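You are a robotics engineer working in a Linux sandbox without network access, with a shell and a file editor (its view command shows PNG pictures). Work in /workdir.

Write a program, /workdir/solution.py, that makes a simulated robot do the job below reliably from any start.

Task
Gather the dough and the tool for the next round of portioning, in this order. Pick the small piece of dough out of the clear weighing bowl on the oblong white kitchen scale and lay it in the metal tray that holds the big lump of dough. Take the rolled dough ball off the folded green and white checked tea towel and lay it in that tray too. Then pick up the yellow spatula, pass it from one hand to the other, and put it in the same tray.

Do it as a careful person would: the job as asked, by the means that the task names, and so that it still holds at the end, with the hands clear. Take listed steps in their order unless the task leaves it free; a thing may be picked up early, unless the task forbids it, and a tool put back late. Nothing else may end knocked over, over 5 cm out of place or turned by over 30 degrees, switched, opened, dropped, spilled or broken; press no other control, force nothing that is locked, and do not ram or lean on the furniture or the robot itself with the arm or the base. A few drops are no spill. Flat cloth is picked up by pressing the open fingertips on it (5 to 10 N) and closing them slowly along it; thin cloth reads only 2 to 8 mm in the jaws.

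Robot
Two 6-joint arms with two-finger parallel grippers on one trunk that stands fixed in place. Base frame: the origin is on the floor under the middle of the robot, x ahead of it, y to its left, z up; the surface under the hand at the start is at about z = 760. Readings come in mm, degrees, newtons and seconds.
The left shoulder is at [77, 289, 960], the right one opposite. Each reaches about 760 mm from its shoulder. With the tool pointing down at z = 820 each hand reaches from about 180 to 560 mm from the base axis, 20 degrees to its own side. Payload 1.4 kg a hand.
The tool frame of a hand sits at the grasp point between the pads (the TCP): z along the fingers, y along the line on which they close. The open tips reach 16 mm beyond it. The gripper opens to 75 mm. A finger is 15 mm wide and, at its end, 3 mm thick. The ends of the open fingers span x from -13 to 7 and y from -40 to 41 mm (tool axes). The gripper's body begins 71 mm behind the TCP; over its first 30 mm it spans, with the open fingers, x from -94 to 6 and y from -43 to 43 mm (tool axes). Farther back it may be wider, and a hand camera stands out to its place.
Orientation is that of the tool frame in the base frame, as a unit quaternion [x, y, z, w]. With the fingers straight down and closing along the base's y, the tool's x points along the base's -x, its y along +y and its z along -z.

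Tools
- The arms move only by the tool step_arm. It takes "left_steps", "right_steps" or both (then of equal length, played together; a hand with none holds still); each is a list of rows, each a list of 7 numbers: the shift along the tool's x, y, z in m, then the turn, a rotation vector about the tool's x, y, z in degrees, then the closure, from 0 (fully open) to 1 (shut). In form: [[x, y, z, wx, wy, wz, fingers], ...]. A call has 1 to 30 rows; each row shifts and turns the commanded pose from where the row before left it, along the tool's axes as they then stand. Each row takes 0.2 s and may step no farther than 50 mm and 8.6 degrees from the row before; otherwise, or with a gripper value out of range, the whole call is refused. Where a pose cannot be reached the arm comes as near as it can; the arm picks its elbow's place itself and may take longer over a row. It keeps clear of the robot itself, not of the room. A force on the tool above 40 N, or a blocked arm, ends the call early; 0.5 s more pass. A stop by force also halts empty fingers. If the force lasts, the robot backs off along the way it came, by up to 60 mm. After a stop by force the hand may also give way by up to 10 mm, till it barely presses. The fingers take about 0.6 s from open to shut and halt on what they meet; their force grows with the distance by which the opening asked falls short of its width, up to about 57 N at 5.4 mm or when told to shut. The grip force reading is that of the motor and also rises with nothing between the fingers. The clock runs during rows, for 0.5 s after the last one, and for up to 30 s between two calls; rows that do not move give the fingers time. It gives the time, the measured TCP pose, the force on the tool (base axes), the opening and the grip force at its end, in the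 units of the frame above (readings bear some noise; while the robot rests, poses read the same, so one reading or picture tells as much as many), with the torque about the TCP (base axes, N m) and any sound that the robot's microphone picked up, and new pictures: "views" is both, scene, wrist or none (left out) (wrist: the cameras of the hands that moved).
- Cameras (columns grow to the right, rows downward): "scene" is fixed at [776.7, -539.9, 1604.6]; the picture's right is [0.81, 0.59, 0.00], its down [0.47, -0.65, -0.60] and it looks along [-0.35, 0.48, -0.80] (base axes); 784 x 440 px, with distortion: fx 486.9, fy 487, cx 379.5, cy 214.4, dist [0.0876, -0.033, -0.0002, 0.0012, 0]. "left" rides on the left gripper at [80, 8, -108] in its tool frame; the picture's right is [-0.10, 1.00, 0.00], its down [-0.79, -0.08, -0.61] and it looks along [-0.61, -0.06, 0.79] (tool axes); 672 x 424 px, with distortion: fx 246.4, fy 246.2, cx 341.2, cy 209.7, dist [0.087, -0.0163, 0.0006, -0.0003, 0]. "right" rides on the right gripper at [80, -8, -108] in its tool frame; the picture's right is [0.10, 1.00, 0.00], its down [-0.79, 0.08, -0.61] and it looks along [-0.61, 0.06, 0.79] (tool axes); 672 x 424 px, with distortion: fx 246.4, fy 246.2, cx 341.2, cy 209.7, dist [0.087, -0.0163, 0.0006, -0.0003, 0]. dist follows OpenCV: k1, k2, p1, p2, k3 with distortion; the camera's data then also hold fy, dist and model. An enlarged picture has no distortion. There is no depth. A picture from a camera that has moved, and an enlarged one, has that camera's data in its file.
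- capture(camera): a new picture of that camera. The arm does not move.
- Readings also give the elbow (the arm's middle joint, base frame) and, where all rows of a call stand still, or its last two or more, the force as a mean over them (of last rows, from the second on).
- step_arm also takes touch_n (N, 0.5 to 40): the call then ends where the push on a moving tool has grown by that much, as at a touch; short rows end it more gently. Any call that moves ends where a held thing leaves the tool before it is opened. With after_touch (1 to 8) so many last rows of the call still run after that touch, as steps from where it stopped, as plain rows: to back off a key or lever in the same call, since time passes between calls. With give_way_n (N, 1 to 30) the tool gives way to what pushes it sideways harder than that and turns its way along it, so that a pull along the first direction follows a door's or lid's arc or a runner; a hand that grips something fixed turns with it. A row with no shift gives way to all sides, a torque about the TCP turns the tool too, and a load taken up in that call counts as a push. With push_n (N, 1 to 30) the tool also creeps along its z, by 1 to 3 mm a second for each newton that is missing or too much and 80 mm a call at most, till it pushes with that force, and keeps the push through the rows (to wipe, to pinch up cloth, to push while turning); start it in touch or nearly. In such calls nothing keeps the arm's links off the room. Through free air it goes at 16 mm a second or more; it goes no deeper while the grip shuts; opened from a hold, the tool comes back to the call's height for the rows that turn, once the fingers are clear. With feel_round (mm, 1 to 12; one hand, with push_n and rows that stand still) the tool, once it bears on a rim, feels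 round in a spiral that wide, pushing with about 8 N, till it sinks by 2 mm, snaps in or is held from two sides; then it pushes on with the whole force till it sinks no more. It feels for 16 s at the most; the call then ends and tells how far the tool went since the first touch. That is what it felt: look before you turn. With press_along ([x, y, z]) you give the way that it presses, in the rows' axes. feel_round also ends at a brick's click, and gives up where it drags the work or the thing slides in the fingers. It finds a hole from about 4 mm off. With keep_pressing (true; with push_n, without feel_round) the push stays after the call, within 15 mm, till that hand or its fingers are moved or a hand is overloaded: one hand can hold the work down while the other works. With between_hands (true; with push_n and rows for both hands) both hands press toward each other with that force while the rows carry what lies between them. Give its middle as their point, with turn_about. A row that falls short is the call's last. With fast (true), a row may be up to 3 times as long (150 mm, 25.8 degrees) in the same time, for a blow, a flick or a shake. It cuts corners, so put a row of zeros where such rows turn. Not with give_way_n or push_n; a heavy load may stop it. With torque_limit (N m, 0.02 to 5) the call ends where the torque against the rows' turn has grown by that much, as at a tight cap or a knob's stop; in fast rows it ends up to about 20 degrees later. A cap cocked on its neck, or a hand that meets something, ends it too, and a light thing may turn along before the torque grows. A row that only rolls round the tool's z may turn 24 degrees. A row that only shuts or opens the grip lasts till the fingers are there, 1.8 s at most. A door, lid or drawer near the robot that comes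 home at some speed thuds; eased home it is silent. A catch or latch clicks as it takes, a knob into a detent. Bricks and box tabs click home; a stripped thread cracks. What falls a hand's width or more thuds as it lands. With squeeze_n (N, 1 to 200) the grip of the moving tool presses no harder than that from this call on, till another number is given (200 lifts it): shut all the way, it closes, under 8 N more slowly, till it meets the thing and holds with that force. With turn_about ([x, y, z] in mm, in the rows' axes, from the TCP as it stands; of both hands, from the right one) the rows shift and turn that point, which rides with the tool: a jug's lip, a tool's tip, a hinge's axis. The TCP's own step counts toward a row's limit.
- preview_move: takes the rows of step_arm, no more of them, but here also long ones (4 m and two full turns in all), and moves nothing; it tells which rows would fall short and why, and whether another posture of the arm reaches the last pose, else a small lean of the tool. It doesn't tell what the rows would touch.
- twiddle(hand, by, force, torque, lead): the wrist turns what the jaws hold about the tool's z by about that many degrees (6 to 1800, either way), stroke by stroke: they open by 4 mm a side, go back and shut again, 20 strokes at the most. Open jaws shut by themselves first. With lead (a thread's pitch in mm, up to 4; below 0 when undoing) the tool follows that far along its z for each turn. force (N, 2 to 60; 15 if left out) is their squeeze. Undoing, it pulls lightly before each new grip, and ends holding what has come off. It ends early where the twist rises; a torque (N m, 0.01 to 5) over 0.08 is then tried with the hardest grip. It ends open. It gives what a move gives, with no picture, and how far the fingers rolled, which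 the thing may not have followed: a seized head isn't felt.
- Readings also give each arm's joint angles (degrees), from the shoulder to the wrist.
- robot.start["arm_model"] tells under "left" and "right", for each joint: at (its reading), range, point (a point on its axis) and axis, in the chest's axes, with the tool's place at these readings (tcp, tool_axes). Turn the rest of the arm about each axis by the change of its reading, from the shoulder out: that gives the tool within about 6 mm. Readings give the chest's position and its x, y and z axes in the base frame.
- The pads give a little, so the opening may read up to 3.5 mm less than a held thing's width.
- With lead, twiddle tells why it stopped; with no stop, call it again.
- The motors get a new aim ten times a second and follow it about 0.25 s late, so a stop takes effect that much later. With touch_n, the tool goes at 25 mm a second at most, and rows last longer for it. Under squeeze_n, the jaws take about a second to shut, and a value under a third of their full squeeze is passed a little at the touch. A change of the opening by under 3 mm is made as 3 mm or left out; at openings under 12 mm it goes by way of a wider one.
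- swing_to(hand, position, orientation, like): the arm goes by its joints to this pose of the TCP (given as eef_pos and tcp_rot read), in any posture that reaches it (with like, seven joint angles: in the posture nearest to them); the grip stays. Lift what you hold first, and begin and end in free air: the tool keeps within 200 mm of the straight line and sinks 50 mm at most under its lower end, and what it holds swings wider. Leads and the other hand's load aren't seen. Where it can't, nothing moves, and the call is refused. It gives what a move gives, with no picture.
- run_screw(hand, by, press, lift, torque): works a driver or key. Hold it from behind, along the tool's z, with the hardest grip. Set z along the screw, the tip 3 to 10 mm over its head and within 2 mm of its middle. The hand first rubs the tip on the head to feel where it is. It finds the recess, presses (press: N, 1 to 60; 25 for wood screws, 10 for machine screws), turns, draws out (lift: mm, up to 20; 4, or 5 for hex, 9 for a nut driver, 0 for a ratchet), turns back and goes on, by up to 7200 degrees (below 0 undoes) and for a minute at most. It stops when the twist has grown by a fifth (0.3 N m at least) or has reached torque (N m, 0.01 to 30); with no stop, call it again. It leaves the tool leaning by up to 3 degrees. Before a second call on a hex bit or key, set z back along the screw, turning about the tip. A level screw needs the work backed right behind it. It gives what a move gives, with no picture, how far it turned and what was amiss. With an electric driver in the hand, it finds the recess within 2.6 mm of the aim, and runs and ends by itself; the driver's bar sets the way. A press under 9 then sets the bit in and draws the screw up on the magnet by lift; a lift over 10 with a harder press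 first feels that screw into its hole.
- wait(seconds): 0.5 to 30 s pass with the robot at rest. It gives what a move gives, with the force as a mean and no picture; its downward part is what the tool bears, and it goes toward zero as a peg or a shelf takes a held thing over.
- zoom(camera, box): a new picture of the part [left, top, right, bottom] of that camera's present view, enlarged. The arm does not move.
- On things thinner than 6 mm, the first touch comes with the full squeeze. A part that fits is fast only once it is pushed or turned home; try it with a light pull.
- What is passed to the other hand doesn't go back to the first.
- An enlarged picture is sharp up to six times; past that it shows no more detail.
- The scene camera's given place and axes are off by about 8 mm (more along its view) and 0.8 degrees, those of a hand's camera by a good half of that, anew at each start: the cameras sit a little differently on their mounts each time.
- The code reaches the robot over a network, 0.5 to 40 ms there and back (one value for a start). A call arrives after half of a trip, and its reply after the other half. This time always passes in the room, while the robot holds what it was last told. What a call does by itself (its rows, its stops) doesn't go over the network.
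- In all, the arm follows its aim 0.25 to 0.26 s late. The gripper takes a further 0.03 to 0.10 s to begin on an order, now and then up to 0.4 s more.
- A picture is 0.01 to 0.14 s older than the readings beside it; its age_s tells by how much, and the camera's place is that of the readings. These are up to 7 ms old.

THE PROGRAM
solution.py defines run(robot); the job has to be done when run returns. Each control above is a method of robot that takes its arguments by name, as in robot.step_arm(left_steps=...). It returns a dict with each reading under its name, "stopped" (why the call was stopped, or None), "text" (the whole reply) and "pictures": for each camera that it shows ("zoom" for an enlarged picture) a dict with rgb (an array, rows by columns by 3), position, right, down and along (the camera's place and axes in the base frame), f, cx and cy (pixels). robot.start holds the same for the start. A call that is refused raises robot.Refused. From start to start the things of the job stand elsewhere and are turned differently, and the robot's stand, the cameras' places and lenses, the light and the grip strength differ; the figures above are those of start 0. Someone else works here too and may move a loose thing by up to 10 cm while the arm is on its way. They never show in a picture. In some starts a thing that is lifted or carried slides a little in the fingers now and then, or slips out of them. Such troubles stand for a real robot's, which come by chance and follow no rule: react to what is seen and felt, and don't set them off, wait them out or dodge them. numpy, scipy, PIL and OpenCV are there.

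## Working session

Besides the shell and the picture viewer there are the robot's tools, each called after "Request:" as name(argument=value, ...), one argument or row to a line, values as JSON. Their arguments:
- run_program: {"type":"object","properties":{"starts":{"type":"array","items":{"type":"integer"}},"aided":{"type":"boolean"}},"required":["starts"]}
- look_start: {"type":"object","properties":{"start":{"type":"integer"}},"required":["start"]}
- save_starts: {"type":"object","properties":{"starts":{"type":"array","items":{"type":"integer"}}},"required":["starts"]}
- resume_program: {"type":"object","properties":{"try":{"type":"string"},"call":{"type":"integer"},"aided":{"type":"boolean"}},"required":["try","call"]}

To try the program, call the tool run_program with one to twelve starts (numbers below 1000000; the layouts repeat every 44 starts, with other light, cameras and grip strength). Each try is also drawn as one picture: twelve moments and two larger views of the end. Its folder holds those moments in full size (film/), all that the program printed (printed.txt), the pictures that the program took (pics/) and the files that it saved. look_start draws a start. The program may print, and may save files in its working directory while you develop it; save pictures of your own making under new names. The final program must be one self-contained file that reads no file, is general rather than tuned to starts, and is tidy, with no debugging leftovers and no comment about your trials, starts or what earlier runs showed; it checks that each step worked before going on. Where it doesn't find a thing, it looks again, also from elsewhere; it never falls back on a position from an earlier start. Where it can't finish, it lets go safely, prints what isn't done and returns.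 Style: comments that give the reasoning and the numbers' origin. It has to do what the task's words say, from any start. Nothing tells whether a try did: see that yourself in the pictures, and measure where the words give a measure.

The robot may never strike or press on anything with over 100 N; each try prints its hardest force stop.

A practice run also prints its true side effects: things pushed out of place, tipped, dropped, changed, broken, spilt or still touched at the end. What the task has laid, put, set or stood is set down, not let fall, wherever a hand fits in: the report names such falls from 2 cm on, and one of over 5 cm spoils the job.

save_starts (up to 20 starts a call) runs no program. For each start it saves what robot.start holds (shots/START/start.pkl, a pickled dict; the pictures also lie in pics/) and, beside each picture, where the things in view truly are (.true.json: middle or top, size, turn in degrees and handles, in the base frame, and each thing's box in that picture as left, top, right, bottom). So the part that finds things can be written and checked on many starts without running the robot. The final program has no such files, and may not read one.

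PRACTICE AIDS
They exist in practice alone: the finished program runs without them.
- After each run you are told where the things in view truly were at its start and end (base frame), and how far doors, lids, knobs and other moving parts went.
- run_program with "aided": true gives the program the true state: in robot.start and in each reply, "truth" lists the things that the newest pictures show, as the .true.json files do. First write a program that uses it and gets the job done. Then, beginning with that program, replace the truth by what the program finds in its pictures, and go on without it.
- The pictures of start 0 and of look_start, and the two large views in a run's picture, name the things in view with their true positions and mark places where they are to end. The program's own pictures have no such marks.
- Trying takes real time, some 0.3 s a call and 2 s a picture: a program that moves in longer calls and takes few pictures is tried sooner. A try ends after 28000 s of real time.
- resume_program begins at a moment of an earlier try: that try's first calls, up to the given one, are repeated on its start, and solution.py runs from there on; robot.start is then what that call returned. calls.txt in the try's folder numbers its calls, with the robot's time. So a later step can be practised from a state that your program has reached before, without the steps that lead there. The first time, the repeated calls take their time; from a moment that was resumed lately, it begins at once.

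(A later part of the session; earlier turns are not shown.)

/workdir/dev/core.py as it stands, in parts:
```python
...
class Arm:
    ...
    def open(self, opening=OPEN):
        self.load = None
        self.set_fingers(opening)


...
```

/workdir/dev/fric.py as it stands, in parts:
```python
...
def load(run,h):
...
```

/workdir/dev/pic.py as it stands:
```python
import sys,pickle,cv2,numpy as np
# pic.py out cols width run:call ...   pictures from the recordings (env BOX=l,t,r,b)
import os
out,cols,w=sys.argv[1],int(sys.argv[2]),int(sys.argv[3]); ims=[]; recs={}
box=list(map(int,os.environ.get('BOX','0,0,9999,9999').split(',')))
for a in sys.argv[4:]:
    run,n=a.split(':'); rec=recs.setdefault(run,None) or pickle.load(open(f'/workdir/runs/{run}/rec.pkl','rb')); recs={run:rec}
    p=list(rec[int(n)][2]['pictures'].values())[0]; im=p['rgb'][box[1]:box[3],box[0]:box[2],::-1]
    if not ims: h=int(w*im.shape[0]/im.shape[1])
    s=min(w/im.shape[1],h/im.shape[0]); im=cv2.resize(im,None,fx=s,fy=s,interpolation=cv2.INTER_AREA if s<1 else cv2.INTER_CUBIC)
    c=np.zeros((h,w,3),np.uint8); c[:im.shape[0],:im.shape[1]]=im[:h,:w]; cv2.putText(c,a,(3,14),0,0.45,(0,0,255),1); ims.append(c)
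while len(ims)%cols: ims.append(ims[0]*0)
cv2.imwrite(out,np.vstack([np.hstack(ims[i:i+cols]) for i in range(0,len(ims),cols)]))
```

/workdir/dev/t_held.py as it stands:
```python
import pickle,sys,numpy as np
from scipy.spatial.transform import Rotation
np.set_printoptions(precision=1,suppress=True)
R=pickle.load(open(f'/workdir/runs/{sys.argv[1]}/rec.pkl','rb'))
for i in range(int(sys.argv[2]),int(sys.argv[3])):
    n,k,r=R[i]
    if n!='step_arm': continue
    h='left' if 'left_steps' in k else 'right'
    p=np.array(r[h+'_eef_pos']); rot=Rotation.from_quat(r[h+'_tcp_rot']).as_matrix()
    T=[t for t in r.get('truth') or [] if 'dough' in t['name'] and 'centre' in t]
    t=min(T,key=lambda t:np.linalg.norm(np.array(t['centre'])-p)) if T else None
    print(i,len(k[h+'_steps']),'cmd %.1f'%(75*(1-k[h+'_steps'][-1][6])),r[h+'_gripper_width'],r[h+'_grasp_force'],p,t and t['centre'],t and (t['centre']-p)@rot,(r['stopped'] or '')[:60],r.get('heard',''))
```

Request:
run_program(
  starts=[9,22,37,39],
  aided=true,
)

```text
start 9: the program ran to its end; ended at 594 s after 287 calls; force stops 0; side effects: none; picture: runs/037_start9/film.png
truly, at the start (base frame, mm): dough piece middle [643.0, -386.0, 812.0]; work tray top [608.0, -131.0, 763.0], turned -86.0 degrees; dough ball middle [380.0, -280.0, 786.0]; spatula middle [264.0, 7.0, 763.0], turned 6.0 degrees; work tray middle [608.0, -131.0, 774.0], turned -86.0 degrees; folded tea towel middle [355.0, -255.0, 768.0], turned -90.0 degrees; dough ball middle [514.0, 97.0, 773.0]; dough ball middle [562.0, 94.0, 774.0]; dough ball middle [574.0, 47.0, 774.0]; dough ball middle [561.0, 145.0, 772.0]; dough ball middle [561.0, 189.0, 774.0]; tray of dough balls middle [566.0, 175.0, 774.0],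 turned -87.0 degrees; dough ball middle [604.0, 98.0, 772.0]; scale zero button middle [532.0, -379.0, 787.0], slid to -0.0 (shut 0.0, open 2.0); dough ball middle [562.0, 241.0, 773.0]; dough ball middle [620.0, 51.0, 773.0]
truly, at the end (base frame, mm): dough piece middle [528.0, -223.0, 771.0]; work tray top [612.0, -130.0, 763.0], turned -86.0 degrees; dough ball middle [509.0, -164.0, 776.0]; spatula middle [558.0, -135.0, 766.0], turned 108.0 degrees; work tray middle [612.0, -130.0, 774.0], turned -86.0 degrees; folded tea towel middle [355.0, -256.0, 768.0], turned -90.0 degrees; scale zero button middle [532.0, -379.0, 787.0], slid to -0.0 (shut 0.0, open 2.0); dough ball middle [550.0, 284.0, 774.0]; weighing bowl middle [622.0, -428.0, 833.0], turned -144.0 degrees
truly, parts that move: scale zero button slides from 0 (shut) to 2 (open) mm: -0 at the start, -0 to -0 on the way, -0 at the end; scale power button slides from 0 (shut) to 2 (open) mm: -0 at the start, -0 to -0 on the way, -0 at the end; round scale tare button slides from 0 (shut) to 2 (open) mm: -0 at the start, -0 to -0 on the way, -0 at the end; round scale power button slides from 0 (shut) to 2 (open) mm: -0 at the start, -0 to -0 on the way, -0 at the end
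the piece of dough: it isn't in the right hand any more
the dough ball: it isn't in the right hand any more
the dough ball: it isn't in the right hand any more
the dough ball: the right hand is held up 17 mm short
the dough ball: it isn't in the right hand any more
the spatula: it isn't in the left hand any more
the spatula: it isn't in the right hand any more

start 22: the program ran to its end; ended at 368 s after 169 calls; force stops 0; side effects: none; picture: runs/037_start22/film.png
truly, at the start (base frame, mm): dough piece middle [643.0, -386.0, 812.0]; work tray top [608.0, -131.0, 763.0], turned -86.0 degrees; dough ball middle [380.0, -280.0, 786.0]; spatula middle [336.0, -40.0, 763.0], turned 112.0 degrees; work tray middle [608.0, -131.0, 774.0], turned -86.0 degrees; folded tea towel middle [355.0, -255.0, 768.0], turned -90.0 degrees; dough ball middle [514.0, 97.0, 773.0]; scale zero button middle [532.0, -379.0, 787.0], slid to -0.0 (shut 0.0, open 2.0); dough ball middle [562.0, 94.0, 774.0]; dough ball middle [574.0, 47.0, 774.0]; dough ball middle [561.0, 145.0, 772.0]; scale power button middle [603.0, -327.0, 787.0], slid to -0.0 (shut 0.0, open 2.0); dough ball middle [561.0, 189.0, 774.0]; tray of dough balls middle [566.0, 175.0, 774.0], turned -87.0 degrees; dough piece middle [617.0, -147.0, 773.0]; dough ball middle [604.0, 98.0, 772.0]
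truly, at the end (base frame, mm): dough piece middle [596.0, -288.0, 775.0]; work tray top [608.0, -131.0, 763.0], turned -86.0 degrees; dough ball middle [380.0, -280.0, 786.0]; spatula middle [336.0, -40.0, 763.0], turned 112.0 degrees; work tray middle [608.0, -131.0, 774.0], turned -86.0 degrees; folded tea towel middle [355.0, -255.0, 768.0], turned -90.0 degrees; scale zero button middle [533.0, -378.0, 787.0], slid to -0.0 (shut 0.0, open 2.0); weighing bowl middle [623.0, -430.0, 833.0], turned -145.0 degrees; kitchen scale middle [604.0, -404.0, 780.0], turned -144.0 degrees
truly, parts that move: scale zero button slides from 0 (shut) to 2 (open) mm: -0 at the start, -0 to -0 on the way, -0 at the end; scale power button slides from 0 (shut) to 2 (open) mm: -0 at the start, -0 to -0 on the way, -0 at the end; round scale power button slides from 0 (shut) to 2 (open) mm: -0 at the start, -0 to -0 on the way, -0 at the end; round scale tare button slides from 0 (shut) to 2 (open) mm: -0 at the start, -0 to -0 on the way, -0 at the end
the piece of dough: it isn't in the right hand any more
the piece of dough: the right hand is held up 16 mm short
the piece of dough: the right hand is held up 18 mm short
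the piece of dough: the right hand is held up 17 mm short
the piece of dough: the right hand is held up 17 mm short
the piece of dough: the right hand is held up 16 mm short
the piece of dough: the right hand is held up 17 mm short
the piece of dough: the right hand is held up 17 mm short
Stopped: the piece of dough didn't get into the tray in 8 attempts. Still to be put in the tray: the piece of dough, the dough ball, the spatula.

start 37: the program ran to its end; ended at 293 s after 160 calls; force stops 0; side effects: none; picture: runs/037_start37/film.png
truly, at the start (base frame, mm): dough piece middle [643.0, -336.0, 812.0]; work tray top [608.0, -81.0, 763.0], turned -86.0 degrees; dough ball middle [380.0, -230.0, 786.0]; spatula middle [257.0, -31.0, 763.0], turned -150.0 degrees; work tray middle [608.0, -81.0, 774.0], turned -86.0 degrees; folded tea towel middle [355.0, -205.0, 768.0], turned -90.0 degrees; scale zero button middle [532.0, -329.0, 787.0], slid to -0.0 (shut 0.0, open 2.0); scale power button middle [604.0, -277.0, 787.0], slid to -0.0 (shut 0.0, open 2.0); dough ball middle [514.0, 147.0, 773.0]; weighing bowl middle [622.0, -379.0, 833.0], turned -144.0 degrees; kitchen scale middle [604.0, -354.0, 780.0], turned -144.0 degrees; dough piece middle [617.0, -97.0, 773.0]; dough piece middle [637.0, -126.0, 771.0]; dough ball middle [562.0, 144.0, 774.0]; dough ball middle [574.0, 97.0, 774.0]; dough piece middle [647.0, -100.0, 772.0]
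truly, at the end (base frame, mm): dough piece middle [488.0, -301.0, 767.0]; work tray top [608.0, -81.0, 763.0], turned -86.0 degrees; dough ball middle [380.0, -230.0, 786.0]; spatula middle [257.0, -31.0, 763.0], turned -150.0 degrees; work tray middle [608.0, -81.0, 774.0], turned -86.0 degrees; folded tea towel middle [355.0, -205.0, 768.0], turned -90.0 degrees; scale zero button middle [532.0, -329.0, 787.0], slid to -0.0 (shut 0.0, open 2.0); dough ball middle [550.0, 334.0, 774.0]
truly, parts that move: scale zero button slides from 0 (shut) to 2 (open) mm: -0 at the start, -0 to -0 on the way, -0 at the end; scale power button slides from 0 (shut) to 2 (open) mm: -0 at the start, -0 to -0 on the way, -0 at the end; round scale tare button slides from 0 (shut) to 2 (open) mm: -0 at the start, -0 to -0 on the way, -0 at the end; round scale power button slides from 0 (shut) to 2 (open) mm: -0 at the start, -0 to -0 on the way, -0 at the end
the piece of dough: it isn't in the right hand any more
the piece of dough: it doesn't lie in the tray
the piece of dough: it doesn't show where it was
the piece of dough: it doesn't show where it was
the piece of dough: it doesn't show where it was
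the piece of dough: it doesn't show where it was
the piece of dough: it doesn't show where it was
the piece of dough: it doesn't show where it was
Stopped: the piece of dough didn't get into the tray in 8 attempts. Still to be put in the tray: the piece of dough, the dough ball, the spatula.

start 39: the program ran to its end; ended at 388 s after 192 calls; force stops 0; side effects: none; picture: runs/037_start39/film.png
truly, at the start (base frame, mm): dough piece middle [288.0, -692.0, 812.0]; work tray top [443.0, -487.0, 763.0], turned -131.0 degrees; dough ball middle [177.0, -431.0, 786.0]; spatula middle [310.0, -154.0, 763.0], turned -45.0 degrees; work tray middle [443.0, -487.0, 774.0], turned -131.0 degrees; folded tea towel middle [177.0, -396.0, 768.0], turned -135.0 degrees; dough piece middle [480.0, -440.0, 770.0]; dough piece middle [438.0, -505.0, 773.0]; dough ball middle [545.0, -337.0, 774.0]; dough piece middle [432.0, -539.0, 771.0]; dough ball middle [538.0, -259.0, 773.0]; dough piece middle [457.0, -528.0, 772.0]; dough ball middle [570.0, -295.0, 774.0]; dough ball middle [580.0, -367.0, 773.0]; scale power button middle [302.0, -622.0, 787.0], slid to -0.0 (shut 0.0, open 2.0); scale zero button middle [215.0, -609.0, 787.0], slid to -0.0 (shut 0.0, open 2.0)
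truly, at the end (base frame, mm): dough piece middle [311.0, -581.0, 769.0]; work tray top [443.0, -487.0, 763.0], turned -131.0 degrees; dough ball middle [177.0, -431.0, 786.0]; spatula middle [310.0, -154.0, 763.0], turned -45.0 degrees; work tray middle [443.0, -487.0, 774.0], turned -131.0 degrees; folded tea towel middle [177.0, -396.0, 768.0], turned -135.0 degrees; scale zero button middle [215.0, -609.0, 787.0], slid to -0.0 (shut 0.0, open 2.0); scale power button middle [302.0, -622.0, 787.0], slid to -0.0 (shut 0.0, open 2.0); weighing bowl middle [243.0, -704.0, 833.0], turned 172.0 degrees; kitchen scale middle [248.0, -677.0, 780.0], turned 171.0 degrees; dough piece middle [438.0, -505.0, 773.0]; dough piece middle [432.0, -539.0, 771.0]; dough piece middle [457.0, -528.0, 772.0]; dough piece middle [448.0, -578.0, 770.0]; dough piece middle [480.0, -440.0, 770.0]; dough piece middle [470.0, -563.0, 771.0]
truly, parts that move: scale power button slides from 0 (shut) to 2 (open) mm: -0 at the start, -0 to -0 on the way, -0 at the end; scale zero button slides from 0 (shut) to 2 (open) mm: -0 at the start, -0 to -0 on the way, -0 at the end; round scale tare button slides from 0 (shut) to 2 (open) mm: -0 at the start, -0 to -0 on the way, -0 at the end; round scale power button slides from 0 (shut) to 2 (open) mm: -0 at the start, -0 to -0 on the way, -0 at the end
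the piece of dough: it isn't in the right hand any more
the piece of dough: the right hand is held up 21 mm short
the piece of dough: the right hand is held up 21 mm short
the piece of dough: the right hand is held up 20 mm short
the piece of dough: the right hand is held up 20 mm short
the piece of dough: the right hand is held up 20 mm short
the piece of dough: the right hand is held up 20 mm short
the piece of dough: the right hand is held up 20 mm short
Stopped: the piece of dough didn't get into the tray in 8 attempts. Still to be put in the tray: the piece of dough, the dough ball, the spatula.
```

```bash
cd /workdir; for s in 22 37 39; do n=$(grep FAULT runs/037_start$s/log.txt | head -1 | tr -d '[]' | cut -d' ' -f1); echo == $s $n; grep -v "^\[[0-9]*\]    \|(moved)\|plan_dough_place\|grip inf\|travel\|  miss \|tray scene" runs/037_start$s/log.txt | awk -v n=$n '{k=substr($1,2)+0} k>=n && k<n+45' | cut -c1-200 | head -28; done
```

```text
== 22 39
[39] FAULT
[42] look ('scene', 29, 22) (0.1s)
[43] follow_grip False [ 3.3  0.  12.3] err [-19.6  71.   42.6] (0.1s)
[47] withdraw  (0.1s)
[48] look ('scene', 31, 21) (0.1s)
[48] spot the piece of dough scene True mark None used False [ 593.5 -301.3  773.5] err [ -2.5 -13.3  -1.5] (0.0s)
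[48] plan_dough_grip 28.6 right [ 593.3 -298.2  783.9] tilt 10 q [ 8. 72. 37. 70. -8. 99.] radius 12.2 focus [-11.8 -11.    0. ] crowd 22.2 open 52 (1.4s)
[50] look ('right', 15, 4) (0.1s)
[50] spot the piece of dough right True mark 36 used True [ 595.3 -289.9  773.5] err [-0.7 -1.9 -1.5] size 15.9 slim 1.52 (0.0s)
[50] plan_dough_grip 25.4 right [ 592.1 -290.2  784.2] tilt 24 q [ 1. 53. 74. 25.  5. 17.] radius 12.9 focus [-14.9  -6.5   0. ] crowd 23.3 open 40 (1.3s)
[54] spot the piece of dough right True mark 36 used True [ 593.6 -289.5  773.8] err [-2.4 -1.5 -1.2] size 15.7 slim 1.63 (0.0s)
[56] spot the piece of dough right True mark 36 used True [ 593.5 -289.5  773.7] err [-2.5 -1.5 -1.3] size 15.8 slim 1.66 (0.0s)
[58] spot the piece of dough right True mark 36 used True [ 593.3 -289.4  773.9] err [-2.7 -1.4 -1.1] size 15.9 slim 1.71 (0.0s)
[66] withdraw  (0.1s)
[66] plan_dough_grip 24.2 right [ 591.8 -289.   784.3] tilt 13 q [ 3. 65. 48. 50.  1. 16.] radius 12.9 focus [-14.9  -6.5   0. ] crowd 22.9 open 40 (1.4s)
[68] look ('right', 22, 6) (0.1s)
[68] spot the piece of dough right True mark 37 used True [ 594.9 -289.8  773.5] err [-1.1 -1.8 -1.5] size 15.5 slim 1.53 (0.0s)
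[68] plan_dough_grip 24.8 right [ 593.  -289.5  784. ] tilt 16 q [ 2. 61. 56. 43.  2. 17.] radius 12.6 focus [-15.2  -4.7   0. ] crowd 23.4 open 39 (1.4s)
[71] spot the piece of dough right True mark 37 used True [ 595.  -291.4  772.6] err [-1.  -3.4 -2.4] size 15.5 slim 1.60 (0.0s)
[73] spot the piece of dough right True mark 37 used True [ 595.  -291.5  772.5] err [-1.  -3.5 -2.5] size 15.6 slim 1.66 (0.0s)
[75] spot the piece of dough right True mark 37 used True [ 594.9 -291.5  772.8] err [-1.1 -3.5 -2.2] size 15.8 slim 1.69 (0.0s)
[83] withdraw  (0.1s)
[83] plan_dough_grip 26.0 right [ 591.7 -291.4  783.5] tilt 24 q [ 1. 52. 75. 25.  3. 12.] radius 12.6 focus [-15.2  -4.7   0. ] crowd 24.0 open 39 (1.4s)
== 37 35
[35] FAULT
[38] look ('scene', 44, 34) (0.1s)
[39] follow_grip False [ 1.5  0.  11.1] err [-16.6  36.5  43.8] (0.1s)
[44] withdraw  (0.1s)
[45] look ('scene', 51, 42) (0.1s)
[45] spot the piece of dough scene True mark None used False [ 600.4 -209.2  773.5] err [3.4 0.8 2.5] (0.1s)
[45] plan_dough_grip 41.9 left [ 593.  -202.1  782.9] tilt 63 q [-43.  86.  30.  -1.  -5. -14.] radius 11.7 focus [-11.7 -10.3   0. ] crowd 28.7 open 53 (0.1s)
[45] plan_dough_grip 19.4 right [ 598.9 -205.2  786.7] tilt 16 q [16. 70. 41. 56. -9. 45.] radius 11.7 focus [-11.7 -10.3   0. ] crowd 12.4 open 38 (1.1s)
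[47] look ('right', 23, 13) (0.1s)
[47] spot the piece of dough right True mark 49 used True [ 595.8 -211.6  773.5] err [-1.2 -1.6  2.5] size 15.0 slim 1.77 (0.0s)
[47] plan_dough_grip 43.3 left [ 589.1 -203.7  783.2] tilt 63 q [-42.  84.  33.  -1. -11. -17.] radius 11.2 focus [-17.1  -6.5   0. ] crowd 28.4 open 56 (0.1s)
[47] plan_dough_grip 22.0 right [ 594.5 -209.2  785.9] tilt 12 q [15. 69. 41. 58. -3. 55.] radius 11.2 focus [-17.1  -6.5   0. ] crowd 14.3 open 47 (1.1s)
[50] spot the piece of dough right True mark 49 used True [ 597.3 -212.1  772.8] err [ 0.3 -2.1  1.8] size 14.3 slim 1.89 (0.0s)
[52] spot the piece of dough right True mark 49 used True [ 598.4 -212.4  772.2] err [ 1.4 -2.4  1.2] size 14.0 slim 1.97 (0.0s)
[54] spot the piece of dough right True mark 49 used True [ 598.8 -212.4  772.1] err [ 1.8 -2.4  1.1] size 13.2 slim 2.09 (0.0s)
[57] settle right miss [1.1 1.4 0.8] rot [ 0.5 -0.5  0.5] (0.0s)
[68] presses False 20.6 (0.0s)
[77] presses False 17.8 (0.0s)
== 39 56
[56] FAULT
[59] look ('scene', 28, 14) (0.1s)
[60] follow_grip False [-1.9  0.   8.1] err [  7.  101.2  25.2] (0.1s)
[64] withdraw  (0.1s)
[65] look ('scene', 30, 18) (0.1s)
[65] spot the piece of dough scene True mark None used False [ 303.  -593.9  773.5] err [-10.   -2.9 -16.5] (0.0s)
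[65] plan_dough_grip 28.8 right [ 303.7 -593.3  782.5] tilt 9 q [-40.  40. 101.  42. -10.  77.] radius 12.1 focus [-15.6   0.6   0. ] crowd 26.0 open 46 (4.6s)
[67] look ('right', 16, 0) (0.1s)
[67] spot the piece of dough right True mark 28 used True [ 323.5 -598.   773.5] err [ 10.5  -7.  -16.5] size 17.1 slim 1.56 (0.0s)
[67] plan_dough_grip 26.4 right [ 326.4 -597.5  786.2] tilt 12 q [-43.  46.  85.  61.   2. 103.] radius 13.7 focus [-16.3  -3.2   0. ] crowd 17.9 open 51 (4.1s)
[71] spot the piece of dough right True mark 28 used False [ 323.5 -598.   773.5] err [ 10.5  -7.  -16.5] (0.0s)
[73] spot the piece of dough right True mark 29 used True [ 317.  -582.2  773.5] err [  4.    8.8 -16.5] size 16.6 slim 1.93 (0.0s)
[75] spot the piece of dough right True mark 29 used True [ 317.6 -581.7  773.7] err [  4.6   9.3 -15.3] size 15.8 slim 1.92 (0.0s)
[83] withdraw  (0.1s)
[83] plan_dough_grip 23.5 right [ 317.4 -580.9  783.2] tilt 5 q [-41.  38. 101.  38.  -4.  51.] radius 13.7 focus [-16.3  -3.2   0. ] crowd 22.9 open 41 (3.5s)
[85] look ('right', 19, 5) (0.1s)
[85] spot the piece of dough right True mark 30 used True [ 314.2 -579.1  773.5] err [3.2 1.9 4.5] size 15.4 slim 1.99 (0.0s)
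[85] plan_dough_grip 24.1 right [ 314.3 -578.3  782.8] tilt 5 q [-43.  42.  94.  43.  -6.  19.] radius 10.9 focus [-16.8   9.8   0. ] crowd 23.6 open 36 (3.5s)
[89] spot the piece of dough right True mark 30 used True [ 313.2 -580.1  773. ] err [2.2 0.9 4. ] size 15.1 slim 2.23 (0.0s)
[91] spot the piece of dough right True mark 30 used True [ 312.9 -580.2  772.8] err [1.9 0.8 3.8] size 14.8 slim 2.25 (0.0s)
[93] spot the piece of dough right True mark 30 used True [ 312.9 -580.3  772.8] err [1.9 0.7 3.8] size 14.5 slim 2.22 (0.0s)
```

```bash
cd /workdir; python dev/pic.py dev/m1.png 3 520 037_start22:50 037_start22:56 037_start39:85 037_start39:91 037_start37:47 037_start37:54; grep -v "^\[[0-9]*\]    \|(moved)\|plan_dough_place\|grip inf\|travel\|  miss \|tray scene" runs/037_start37/log.txt | awk '{k=substr($1,2)+0} k>=77 && k<125' | cut -c1-180 | head -32; python dev/t_held.py 037_start37 55 100
```

```text
[77] presses False 17.8 (0.0s)
[80] follow_grip True [ 6.1  0.  13.7] err [ 1.  -3.3  3.1] (0.1s)
[84] look ('scene', 44, 34) (0.1s)
[85] follow_grip True [ 5.7  0.  13.4] err [-0.7 -2.3  1.9] (0.1s)
[86] settle right miss [ 1.2 -0.6  0.2] rot [-0.1 -0.2  0.1] (0.0s)
[91] look ('right', 9, 2) (0.1s)
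[91] spot the piece of dough right False mark None used False [ 597.  -170.5  773.5] err [ 18.  -40.5 -39.5] (0.0s)
[94] look ('scene', 51, 42) (0.1s)
[94] spot the piece of dough scene True mark None used False [ 490.5 -302.2  773.5] err [ 2.5 -1.2  6.5] (0.0s)
[94] withdraw  (0.0s)
[94] plan_dough_grip 51.1 left [ 485.  -295.7  778.1] tilt 63 q [-56.  87.  27.   1.   5.   3.] radius 11.2 focus [-17.1  -6.5   0. ] crowd 42.6 open 55 (0.1s)
[94] plan_dough_grip 10.7 right [ 483.  -300.9  784.9] tilt 49 q [  4.  29. 135. -31. -16. -22.] radius 11.2 focus [-17.1  -6.5   0. ] crowd 0.3 open 48 (1.1s)
[96] look ('right', 25, 11) (0.1s)
[96] spot the piece of dough right True mark None used False [ 473.5 -314.6  773.5] err [-14.5 -13.6   6.5] (0.0s)
[98] look ('right', 27, 11) (0.1s)
[98] spot the piece of dough right True mark None used False [ 482.  -302.1  773.5] err [-6.  -1.1  6.5] (0.0s)
[100] look ('right', 23, 8) (0.1s)
[100] spot the piece of dough right True mark None used False [ 481.1 -305.3  773.5] err [-6.9 -4.3  6.5] (0.0s)
[104] withdraw  (0.0s)
[105] look ('scene', 51, 42) (0.1s)
[105] spot the piece of dough scene True mark None used False [ 490.6 -302.2  773.5] err [ 2.6 -1.2  6.5] (0.0s)
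[105] plan_dough_grip 51.1 left [ 485.1 -295.7  778.1] tilt 63 q [-56.  88.  27.   2.   5.   3.] radius 11.2 focus [-17.1  -6.5   0. ] crowd 42.6 open 55 (0.1s)
[105] plan_dough_grip 18.3 right [ 482.6 -300.6  784.5] tilt 52 q [  4.  30. 138. -37. -18. -22.] radius 11.2 focus [-17.1  -6.5   0. ] crowd 7.8 open 48 (1.7s)
[107] look ('right', 26, 9) (0.1s)
[107] spot the piece of dough right True mark None used False [ 480.5 -305.3  773.5] err [-7.5 -4.3  6.5] (0.0s)
[109] look ('right', 28, 10) (0.1s)
[109] spot the piece of dough right True mark None used False [ 481.8 -302.6  773.5] err [-6.2 -1.6  6.5] (0.0s)
[111] look ('right', 22, 8) (0.1s)
[111] spot the piece of dough right True mark None used False [ 481.3 -305.1  773.5] err [-6.7 -4.1  6.5] (0.0s)
[115] withdraw  (0.0s)
[116] look ('scene', 51, 42) (0.1s)
[116] spot the piece of dough scene True mark None used False [ 490.7 -302.3  773.5] err [ 2.7 -1.3  6.5] (0.0s)
55 10 cmd 47.5 47.0 0.0 [ 598.8 -205.   787.6] [597.0, -210.0, 771.0] [ 6.5  3.2 15.8]  
56 4 cmd 47.5 47.0 0.1 [ 602.  -204.2  785.3] [597.0, -210.0, 771.0] [ 8.4  5.4 12.8]  
57 4 cmd 47.5 47.0 0.1 [ 600.4 -204.7  786.4] [597.0, -210.0, 771.0] [ 7.4  4.4 14.2]  
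58 4 cmd 29.3 29.0 0.1 [ 600.5 -205.7  786.4] [596.0, -210.0, 771.0] [ 6.8  5.8 14. ]  
59 4 cmd 24.8 25.2 0.0 [ 599.2 -206.7  789. ] [594.0, -211.0, 772.0] [ 7.   6.6 15.5]  
60 4 cmd 20.3 20.6 0.1 [ 599.4 -206.8  789.1] [595.0, -210.0, 772.0] [ 5.8  6.3 15.8]  
69 4 cmd 17.1 17.8 0.0 [ 599.2 -208.2  790.3] [595.0, -210.0, 773.0] [ 4.4  6.7 16. ]  
78 4 cmd 14.3 14.0 0.4 [ 598.7 -208.5  789.6] [596.0, -210.0, 773.0] [ 3.5  5.2 15.7]  
79 12 cmd 14.0 13.9 0.0 [ 584.9 -209.2  829.5] [583.0, -214.0, 812.0] [ 6.4  3.5 16.7]  
81 5 cmd 14.0 13.9 0.4 [ 586.5 -208.3  847.2] [584.0, -213.0, 830.0] [ 6.6  4.1 16.3]  
82 18 cmd 14.0 13.9 0.4 [ 583.1 -171.5  839.9] [583.0, -169.0, 824.0] [ 4.7  3.1 15.1]  
83 5 cmd 14.0 13.9 0.2 [ 581.8 -169.3  827.5] [582.0, -169.0, 812.0] [ 4.9  0.9 14.7]  
86 13 cmd 14.0 13.9 0.5 [ 598.  -168.2  791.4] [598.0, -165.0, 776.0] [ 4.4  3.8 14.6]  
87 4 cmd 27.9 27.8 0.0 [ 598.4 -168.1  790.3] [600.0, -163.0, 773.0] [ 3.1  5.1 17.1]  
88 8 cmd 27.9 27.8 0.1 [ 589.8 -169.1  811.1] [589.0, -159.0, 777.0] [ 9.7 11.4 32.3]  
89 8 cmd 27.9 27.8 0.0 [ 589.7 -168.9  855.1] [582.0, -155.0, 815.0] [16.8 17.4 35.7]  
90 4 cmd 75.0 74.6 0.0 [ 589.7 -168.4  859.2] [579.0, -131.0, 813.0] [14.7 40.9 41.9]  
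92 6 cmd 75.0 74.6 0.0 [ 588.2 -169.2  886.1] [578.0, -136.0, 828.0] [19.7 37.6 52.8]  
93 26 cmd 75.0 74.6 0.0 [ 218.2 -460.8 1018.6] [380.0, -230.0, 786.0] [ 33.5 284.5 227. ]  
95 16 cmd 75.0 74.6 0.1 [ 454.3 -301.8 1008.5] [488.0, -301.0, 767.0] [  8.4   8.1 243.6]  
97 7 cmd 75.0 74.6 0.1 [ 392.3 -298.7 1046.7] [380.0, -230.0, 786.0] [ 92.7  82.2 239.8]  
99 8 cmd 75.0 74.6 0.1 [ 453.  -299.   958.7] [488.0, -301.0, 767.0] [ -2.4   2.  194.9]  
```

View /workdir/dev/m1.png

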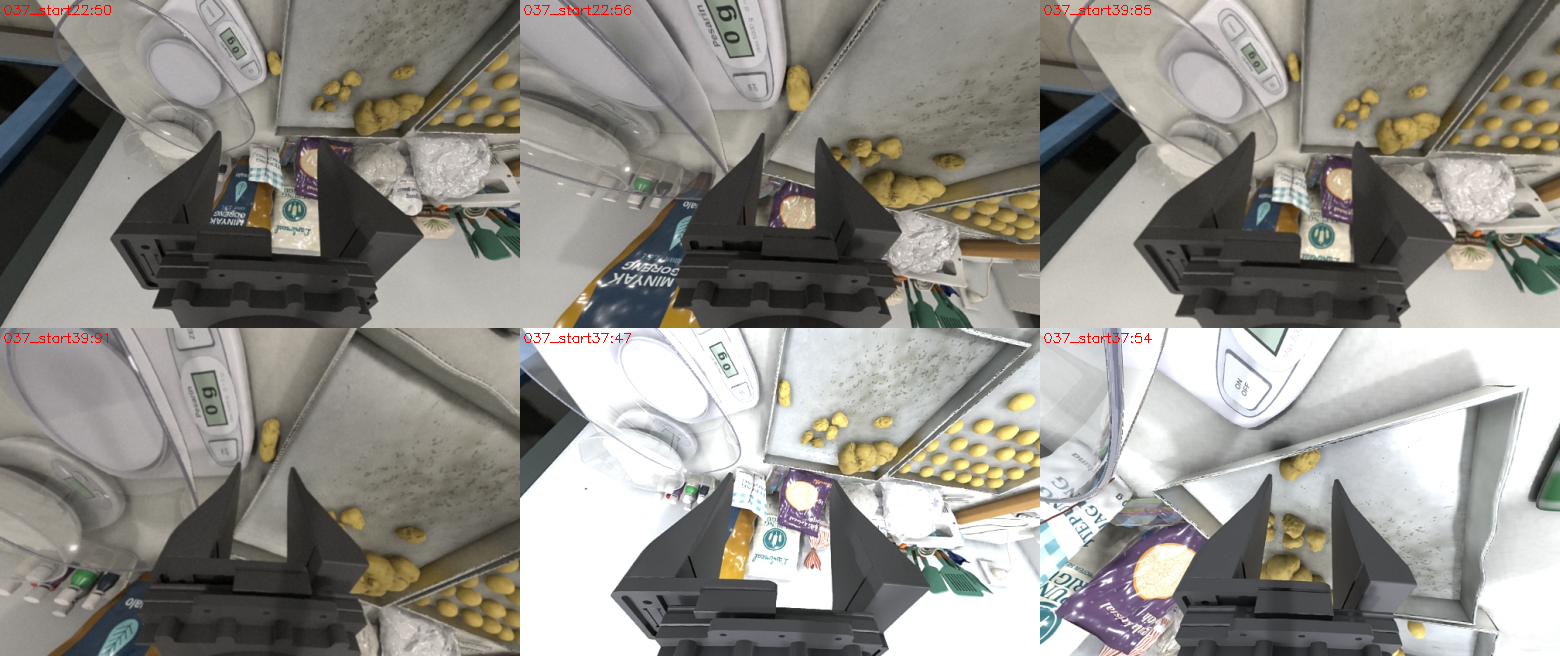

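```bash
cd /workdir; cat > dev/t_slips.py <<'EOF'
import pickle,sys,glob,numpy as np
from scipy.spatial.transform import Rotation
np.set_printoptions(precision=0,suppress=True)
for d in sorted(sum([glob.glob(f'/workdir/runs/{p}') for p in sys.argv[1:]],[])):
    try: R=pickle.load(open(d+'/rec.pkl','rb'))
    except Exception: continue
    last={}; o=[]; cnt=0; keys=set()
    for i,(n,k,r) in enumerate(R):
        if n!='step_arm': continue
        h='left' if 'left_steps' in k else 'right'; c=75*(1-k[h+'_steps'][-1][6]); w=r[h+'_gripper_width']
        if r['stopped']: o.append('%d STOP %s'%(i,r['stopped'][:70]))
        if r.get('heard'): o.append('%d heard %s'%(i,r['heard']))
        p=np.array(r[h+'_eef_pos']); rot=Rotation.from_quat(r[h+'_tcp_rot']).as_matrix()
        name='spatula' if c<1 and 7<w<15 else 'dough' if 12<c<26 else None
        T=[np.array(t['centre']) for t in r.get('truth') or [] if name and name in t['name'] and 'centre' in t]
        if not T: 
            if not name: last.pop(h,None)
            continue
        t=(min(T,key=lambda t:np.linalg.norm(t-p))-p)@rot
        if h in last and last[h][0]==name and np.abs(np.array(k[h+'_steps'])[:,:3]).sum()>1e-4:
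            cnt+=1
            if np.linalg.norm(t-last[h][1])>6 and np.linalg.norm(last[h][1])<(70 if name=='spatula' else 30): o.append('%d %s %s'%(i,name[:2],t-last[h][1]))
        last[h]=(name,t)
    if cnt: print(d.split('/')[-1],cnt,*o)
EOF
python dev/t_slips.py '01*' '020*' '021*' '022*' '028*' '031*' | cut -c1-330
```

```text
012_start0 25
013_start13 27 30 do [ 8. -0. 20.] 106 sp [  2.  -5. -10.]
013_start2 21 90 sp [  0.   1. -10.] 109 sp [ 6. -2.  0.]
013_start4 26 184 sp [  2.  -5. -10.]
013_start7 31 64 STOP stopped in row 20 (right hand): the arm was blocked (hand on something 97 do [10. -7. 11.] 154 do [ 6. -1. 24.] 175 do [ 0.  1. -7.] 201 sp [  6. -19.  -5.] 223 sp [ 7.  5. -7.] 228 sp [-4. 34. 13.] 229 sp [  6. -37. -14.]
017_start4 3 30 do [18. -4. 23.] 60 do [ 1. -1. 24.]
017_start7 8 65 do [19. -5. 27.] 84 heard click 85 heard click 106 do [21. -1. 23.] 129 do [25. -4. 25.]
018_start16 3 52 do [-1.  1. -9.]
019_start17 7 114 do [ 6. -4. -0.]
019_start4 5
019_start5 9 84 do [-4.  1. -5.]
020_start17 16 82 do [10. -6.  5.] 107 sp [-3. -4. -6.] 128 sp [-4. -1. 28.]
020_start4 21 105 sp [-5. -4. -6.]
020_start5 25 128 STOP stopped in row 10 (right hand): the held thing left the tool; the comm 152 sp [-0.  3. -7.] 153 sp [-8. -2.  0.]
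020_start7 20 72 do [ 8. -2.  3.] 103 do [-3.  1. -6.] 131 sp [  7. -18.  -4.] 151 sp [-2.  5. -8.]
021_start0 20 34 do [1. 0. 8.] 96 sp [-2. -1. -8.]
021_start13 22 114 sp [-6. -1. -8.] 133 sp [-9. -2.  0.]
021_start16 23 43 do [  7. -12.  -1.] 67 do [ 6. -2. 45.] 126 sp [ 25.   4. -14.] 147 sp [13. 11.  2.] 148 sp [-6.  0. -4.]
021_start18 22
021_start25 25 98 do [-4.  4. 40.] 171 sp [ 1. -5.  7.]
021_start31 24 34 do [0. 2. 8.] 36 do [19. 13.  8.] 63 do [ 5.  0. 43.] 83 do [ 4.  0. 42.] 103 do [2. 1. 9.] 105 do [-6. -4.  2.] 131 sp [22. 25. -2.] 132 sp [17. -6. -4.] 150 sp [ -3. -15.   8.]
021_start34 7 36 do [12. -9. -4.] 40 do [-7.  3.  1.]
021_start6 25 35 do [46. 11. 22.] 70 do [  4. -13.  24.] 118 sp [6. 4. 9.] 138 sp [4. 6. 2.]
028_start114 24 36 do [-1. -8. -5.] 63 do [ 9. -0.  0.] 92 sp [-18.  16.   5.] 93 sp [-11.  -6.   5.] 113 sp [-20.  -1.  -2.]
028_start13 22 89 sp [-7. -3. -8.] 109 sp [-10.  -0.   3.]
028_start134 17 85 sp [  0.  -1. -10.]
028_start34 32 37 do [-1. -7. -4.] 61 do [-10.   0.  38.] 88 do [-9. -0. 35.] 115 STOP stopped in row 5 (right hand): the held thing left the tool; the comma 118 do [-4. -5.  3.] 146 sp [-7. -3. -5.] 165 sp [17. 11.  5.] 166 sp [-8. -2. -1.]
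028_start80 21 88 sp [ 2. -2. -8.] 108 sp [ 5.  5. -1.]
028_start83 24 37 do [ 9. -0. 44.] 116 sp [ -3.  -2. -10.] 137 sp [-7.  3.  1.]
031_start14 23 94 do [ 0. -1. -7.] 123 sp [ 3.  4. -4.] 142 sp [15. -4.  8.]
031_start186 19 101 sp [-13.  -5.   3.] 120 sp [-5. -4.  3.] 121 sp [5. 2. 5.]
031_start21 17 55 do [ 3.  5. -4.] 79 do [-0.  0. -8.] 106 sp [ 3. 10.  9.] 126 sp [ 3.  6. -0.]
031_start255 21 54 do [  8. -11.  -4.] 81 do [ 7. -3.  4.] 107 sp [ 19.  -5. -10.] 127 sp [16. -8.  4.] 128 sp [-6.  8. -3.]
031_start28 20 103 sp [  3. -15.   8.] 122 sp [ 2.  9. -5.]
031_start48 21 102 sp [ 1. -6. -9.]
031_start60 21 94 sp [ 24.   6. -18.] 114 sp [13. 12.  5.] 115 sp [-6.  1. -2.]
031_start76 21 68 do [24.  7. 36.] 90 do [15.  5. 40.] 138 do [-1. -7. 44.] 158 do [ 4. -2. 15.] 160 do [-15.  -3.  33.]
```

```bash
cd /workdir; python dev/t_held.py 028_start34 108 122 | cut -c1-170; python - <<'EOF'
import pickle,numpy as np
for run,a,b in (('020_start5',120,131),('028_start34',115,116)):
    R=pickle.load(open(f'runs/{run}/rec.pkl','rb'))
    for i in range(a,b):
        n,k,r=R[i]
        if n!='step_arm': continue
        h='left' if 'left_steps' in k else 'right'
        print(i,h,len(k[h+'_steps']),'c%.1f'%(75*(1-k[h+'_steps'][-1][6])),r[h+'_gripper_width'],r[h+'_grasp_force'],r[h+'_eef_pos'],[t['centre'] for t in r['truth'] if t['name'] in('spatula','dough ball')][:2],r['stopped'])
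EOF
```

```text
109 10 cmd 39.1 38.5 0.1 [ 170.1 -441.8  791.1] [178.0, -430.0, 786.0] [ 4.1 13.2  6.1]  
110 4 cmd 39.1 38.5 0.1 [ 170.6 -441.3  790.9] [178.0, -430.0, 786.0] [ 4.  12.5  5.9]  
111 4 cmd 39.1 38.5 0.1 [ 170.6 -441.7  790.6] [178.0, -430.0, 786.0] [ 4.4 12.7  5.7]  
112 4 cmd 27.6 28.0 3.3 [ 170.3 -441.6  790.6] [178.0, -430.0, 786.0] [ 4.1 12.9  5.6]  
113 4 cmd 23.1 23.4 2.3 [ 170.3 -441.7  790.6] [178.0, -430.0, 786.0] [ 4.3 12.9  5.6]  
114 4 cmd 18.6 18.9 2.8 [ 170.4 -441.5  790.6] [178.0, -430.0, 786.0] [ 4.1 12.8  5.6]  
115 12 cmd 18.6 18.5 0.2 [ 170.8 -442.3  799. ] [179.0, -430.0, 793.0] [ 4.2 13.7  7. ] stopped in row 5 (right hand): the held thing left the tool; 
117 15 cmd 18.6 18.5 0.6 [ 173.9 -443.4  888.5] [181.0, -433.0, 883.0] [ 3.4 11.7  6.3]  
118 20 cmd 18.6 18.5 0.2 [ 339.2 -454.1  895. ] [340.0, -448.0, 886.0] [-0.8  6.3  8.9]  
119 13 cmd 18.6 18.5 0.2 [ 338.1 -453.1  822.8] [339.0, -447.0, 815.0] [-1.   6.3  7.7]  
121 right 4 c36.0 35.9 0.1 [204.3, 182.2, 840.2] [[453.0, 389.0, 776.0], [255.0, 189.0, 763.0]] None
122 right 9 c36.0 35.9 0.0 [206.9, 191.2, 805.0] [[453.0, 389.0, 776.0], [255.0, 189.0, 763.0]] None
124 right 14 c36.0 35.9 0.0 [211.6, 197.2, 782.5] [[453.0, 389.0, 776.0], [255.0, 189.0, 763.0]] None
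125 right 4 c0.0 10.1 31.6 [212.1, 199.4, 782.4] [[453.0, 389.0, 776.0], [255.0, 189.0, 763.0]] None
126 right 5 c0.0 10.1 31.1 [211.3, 198.3, 783.6] [[453.0, 389.0, 776.0], [254.0, 188.0, 763.0]] None
127 right 5 c0.0 10.1 30.7 [215.4, 199.7, 782.6] [[453.0, 389.0, 776.0], [258.0, 190.0, 763.0]] None
128 right 10 c0.0 0.0 30.2 [218.1, 200.8, 819.1] [[453.0, 389.0, 776.0], [255.0, 196.0, 763.0]] stopped in row 10 (right hand): the held thing left the tool; the commanded pose is now the measured one
129 right 4 c0.0 0.0 29.7 [217.6, 200.8, 818.7] [[453.0, 389.0, 776.0], [255.0, 196.0, 763.0]] None
130 right 4 c36.0 35.9 0.0 [217.3, 200.7, 818.5] [[453.0, 389.0, 776.0], [255.0, 196.0, 763.0]] None
115 right 12 c18.6 18.5 0.2 [170.8, -442.3, 799.0] [[179.0, -430.0, 793.0], [232.0, -179.0, 763.0]] stopped in row 5 (right hand): the held thing left the tool; the commanded pose is now the measured one
```

```bash
cd /workdir; BOX=170,40,520,300 python dev/pic.py dev/m1.png 4 390 037_start37:85 037_start37:91 037_start37:96 037_start37:98;  python dev/t_held.py 037_start9 60 175 | awk '{print $1,$2,$4,$5,$6,$7,$8,$9,$10,$11,$12,$13,$14,$15,$16,$17,$18}' | grep -v "75.0 7" | cut -c1-90 | head -64
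```

```text
61 12 20.0 19.8 0.3 [ 601.9 -403.4 869.7] [603.0, -405.0, 854.0] [ 5.6 -1. 14.7] 
63 10 20.0 19.8 0.1 [ 600.7 -403.8 922.2] [602.0, -405.0, 908.0] [ 5. -0.6 13.4] 
64 17 20.0 19.8 0.0 [ 519.8 -228.4 915.5] [517.0, -230.0, 905.0] [ 1. -3.2 10.5] 
65 15 20.0 19.8 0.1 [ 521. -225.9 826.9] [519.0, -228.0, 817.0] [ 0.1 -2.9 9.9] 
68 14 20.0 19.8 0.1 [ 530.6 -225. 787.3] [528.0, -227.0, 777.0] [ 0.6 -3.4 10.2] 
69 4 20.0 19.8 0.3 [ 526.5 -224.1 784.3] [524.0, -226.0, 773.0] [ 0.6 -3.2 11.3] 
70 4 33.8 33.9 0.0 [ 525. -223.6 784.7] [523.0, -224.0, 771.0] [ 1.6 -1.8 13.6] 
71 8 33.8 33.9 0.0 [ 526. -223.5 812.1] [523.0, -224.0, 771.0] [ 3.7 -2.9 40.9] 
72 8 33.8 33.9 0.1 [ 526.3 -222.9 860.4] [523.0, -224.0, 771.0] [ 6.3 -4.4 89.1] 
78 4 42.1 42.0 0.2 [ 381. -278.1 904.3] [380.0, -280.0, 786.0] [ 5.5 3.6 118.1] 
80 11 42.1 42.0 0.1 [ 380.3 -278.5 859.6] [380.0, -280.0, 786.0] [ 2.5 2. 73.5] 
82 10 42.1 42.0 0.0 [ 379. -279.4 820.9] [380.0, -280.0, 786.0] [-0.1 1.1 34.9]  
84 10 42.1 42.0 0.0 [ 378.1 -280.7 792.5] [380.0, -280.0, 786.0] [-1.8 1. 6.5]  
85 4 29.1 29.0 0.6 [ 378.2 -280.5 792.4] [380.0, -280.0, 786.0] [-1.6 0.8 6.4]  
86 4 24.6 25.1 0.3 [ 378.3 -280.3 792.4] [380.0, -280.0, 786.0] [-1.5 0.6 6.4]  
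91 12 25.1 24.2 0.1 [ 379.2 -279.3 836.8] [384.0, -280.0, 787.0] [-3.3 1.6 49.9]  
93 4 36.0 36.1 0.1 [ 379.4 -279.6 836.9] [384.0, -280.0, 787.0] [-3.1 1.9 50. ] 
94 8 36.0 36.1 0.1 [ 380.1 -279.3 861.7] [384.0, -280.0, 787.0] [-1.7 2.8 74.7]  
95 16 36.0 36.1 0.0 [ 215.3 -468.3 1020.3] [384.0, -280.0, 787.0] [ 32.6 264.2 217.9] 
101 4 41.5 40.9 0.2 [ 384.9 -278.9 904.9] [384.0, -280.0, 787.0] [ 5.8 5.3 117.6] 
103 11 41.5 40.9 0.1 [ 383.4 -280.3 858.4] [384.0, -280.0, 787.0] [ 1.8 4.2 71.3] 
105 10 41.5 40.9 0.1 [ 383.7 -279.6 819.8] [384.0, -280.0, 787.0] [ 0.7 1.1 32.8] 
107 10 41.5 40.9 0.1 [ 384.8 -279.4 793. ] [384.0, -280.0, 787.0] [ 1. -0.3 6.
108 4 28.5 29.0 0.0 [ 383.7 -279.2 792.4] [384.0, -280.0, 787.0] [-0.1 -0.5 5.4]  
109 4 24.0 24.0 0.1 [ 384.1 -279. 792.4] [384.0, -280.0, 787.0] [ 0.3 -0.7 5.4] 
112 12 24.0 24.0 0.0 [ 386. -279.4 836.9] [386.0, -280.0, 824.0] [ 0.3 0.1 12.9] 
114 4 24.0 24.0 0.1 [ 385.3 -279.3 840.3] [385.0, -280.0, 827.0] [ 0.7 -0. 13.3] 
115 14 24.0 24.0 0.0 [ 503.5 -157.3 842.1] [484.0, -211.0, 773.0] [ 9.1 -55.3 70. ]
116 6 24.0 24.0 0.0 [ 502.2 -155.6 826.5] [484.0, -211.0, 773.0] [ 6.1 -56.6 55. ]
119 4 36.0 36.1 0.0 [ 500.4 -155.9 822.7] [484.0, -211.0, 773.0] [ 3.8 -55.6 51.7] 
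120 8 36.0 36.1 0.1 [ 501.1 -156.2 848.9] [484.0, -211.0, 773.0] [ 5.8 -54.5 77.8] 
121 24 36.0 36.1 0.0 [ 214.7 -466.6 1017.4] [484.0, -211.0, 773.0] [ 14.1 380.9 228.7] 
128 4 38.5 38.1 0.0 [ 480.3 -208.1 895. ] [484.0, -211.0, 773.0] [ -4. -21.4 120.1]
130 10 38.5 38.1 0.1 [ 483.4 -206.1 850. ] [484.0, -211.0, 773.0] [ -0.6 -10.4 76.5]
132 9 38.5 38.1 0.0 [ 484. -207.8 812.1] [484.0, -211.0, 773.0] [ 0.1 -4.5 39. ]
134 10 38.5 38.1 1.0 [ 484.6 -206.7 802.8] [484.0, -211.0, 773.0] [ 1.2 -2. 30. ]
135 8 38.5 38.3 0.9 [ 484.5 -207.5 802.6] [484.0, -211.0, 773.0] [ 0.3 -2.1 29.7] 
136 8 38.5 38.3 1.2 [ 484.7 -207.4 802.5] [484.0, -211.0, 773.0] [ 0.3 -1.9 29.7] 
137 4 38.3 38.3 1.5 [ 484.7 -207.4 802.5] [484.0, -211.0, 773.0] [ 0.3 -1.9 29.7] 
138 8 38.3 38.1 0.0 [ 491.2 -204.6 813.8] [484.0, -211.0, 773.0] [-1.5 4.3 41.7]  
139 6 38.3 38.1 0.0 [ 495.2 -202.6 834. ] [484.0, -211.0, 773.0] [-2.9 6.3 62.2] 
140 30 38.3 38.1 0.1 [ 317.1 -442.4 953.7] [484.0, -211.0, 773.0] [-182.3 233.3 162.4]  
141 15 38.3 38.1 0.0 [ 218.8 -466.3 1009.6] [484.0, -211.0, 773.0] [ 16.6 377.8 220.2] 
147 4 38.2 38.1 0.1 [ 469.5 -206.8 894.8] [484.0, -211.0, 773.0] [ 1.6 -36.7 117.1] 
149 10 38.2 38.1 0.1 [ 477.6 -205.8 850.7] [484.0, -211.0, 773.0] [ 2.1 -21.4 75.1] 
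151 9 38.2 38.1 0.0 [ 481.4 -204.6 815.3] [484.0, -211.0, 773.0] [ 3.9 -9.4 41.6] 
153 10 38.2 38.1 0.5 [ 480. -205.9 789.5] [484.0, -211.0, 773.0] [ 5.3 -5.4 16. ]
154 5 38.2 37.8 0.1 [ 479.7 -206. 787. ] [484.0, -211.0, 773.0] [ 5.5 -4.9 13.6]
155 5 38.2 37.8 0.0 [ 480.2 -206. 787.1] [484.0, -211.0, 773.0] [ 5.2 -4.5 13.8] 
156 4 24.6 25.3 1.6 [ 479.1 -207.8 788. ] [485.0, -216.0, 776.0] [ 9.1 -4.3 12.
157 4 20.1 20.7 2.3 [ 477.7 -209. 788.6] [484.0, -218.0, 777.0] [10.1 -4.3 11.6]  
159 12 20.7 20.2 0.0 [ 475.1 -208.4 821.7] [485.0, -220.0, 777.0] [ 11.8 -14.2 43.5] 
161 4 36.0 36.3 0.1 [ 475.1 -208.1 821.8] [485.0, -220.0, 777.0] [ 12. -14.1 43.6] 
162 8 36.0 36.3 0.0 [ 483.5 -203.2 842.4] [485.0, -220.0, 777.0] [10.7 -9.5 66. ] 
163 30 36.0 36.3 0.1 [ 313.3 -441.8 961.4] [485.0, -220.0, 777.0] [-192. 220.5 164.9]  
164 15 36.0 36.3 0.0 [ 217.2 -465.7 1013.4] [485.0, -220.0, 777.0] [ 6.3 373.6 219.9] 
170 4 46.6 47.1 0.0 [ 489.9 -219.4 894. ] [485.0, -220.0, 777.0] [ 25.8 -25.8 111.3]
172 10 46.6 47.1 0.1 [ 492.7 -220.6 851.5] [485.0, -220.0, 777.0] [ 21.1 -15.1 70.3] 
174 9 46.6 47.1 0.0 [ 491.7 -219.1 814.5] [485.0, -220.0, 777.0] [13.2 -8.5 34.7]  
```

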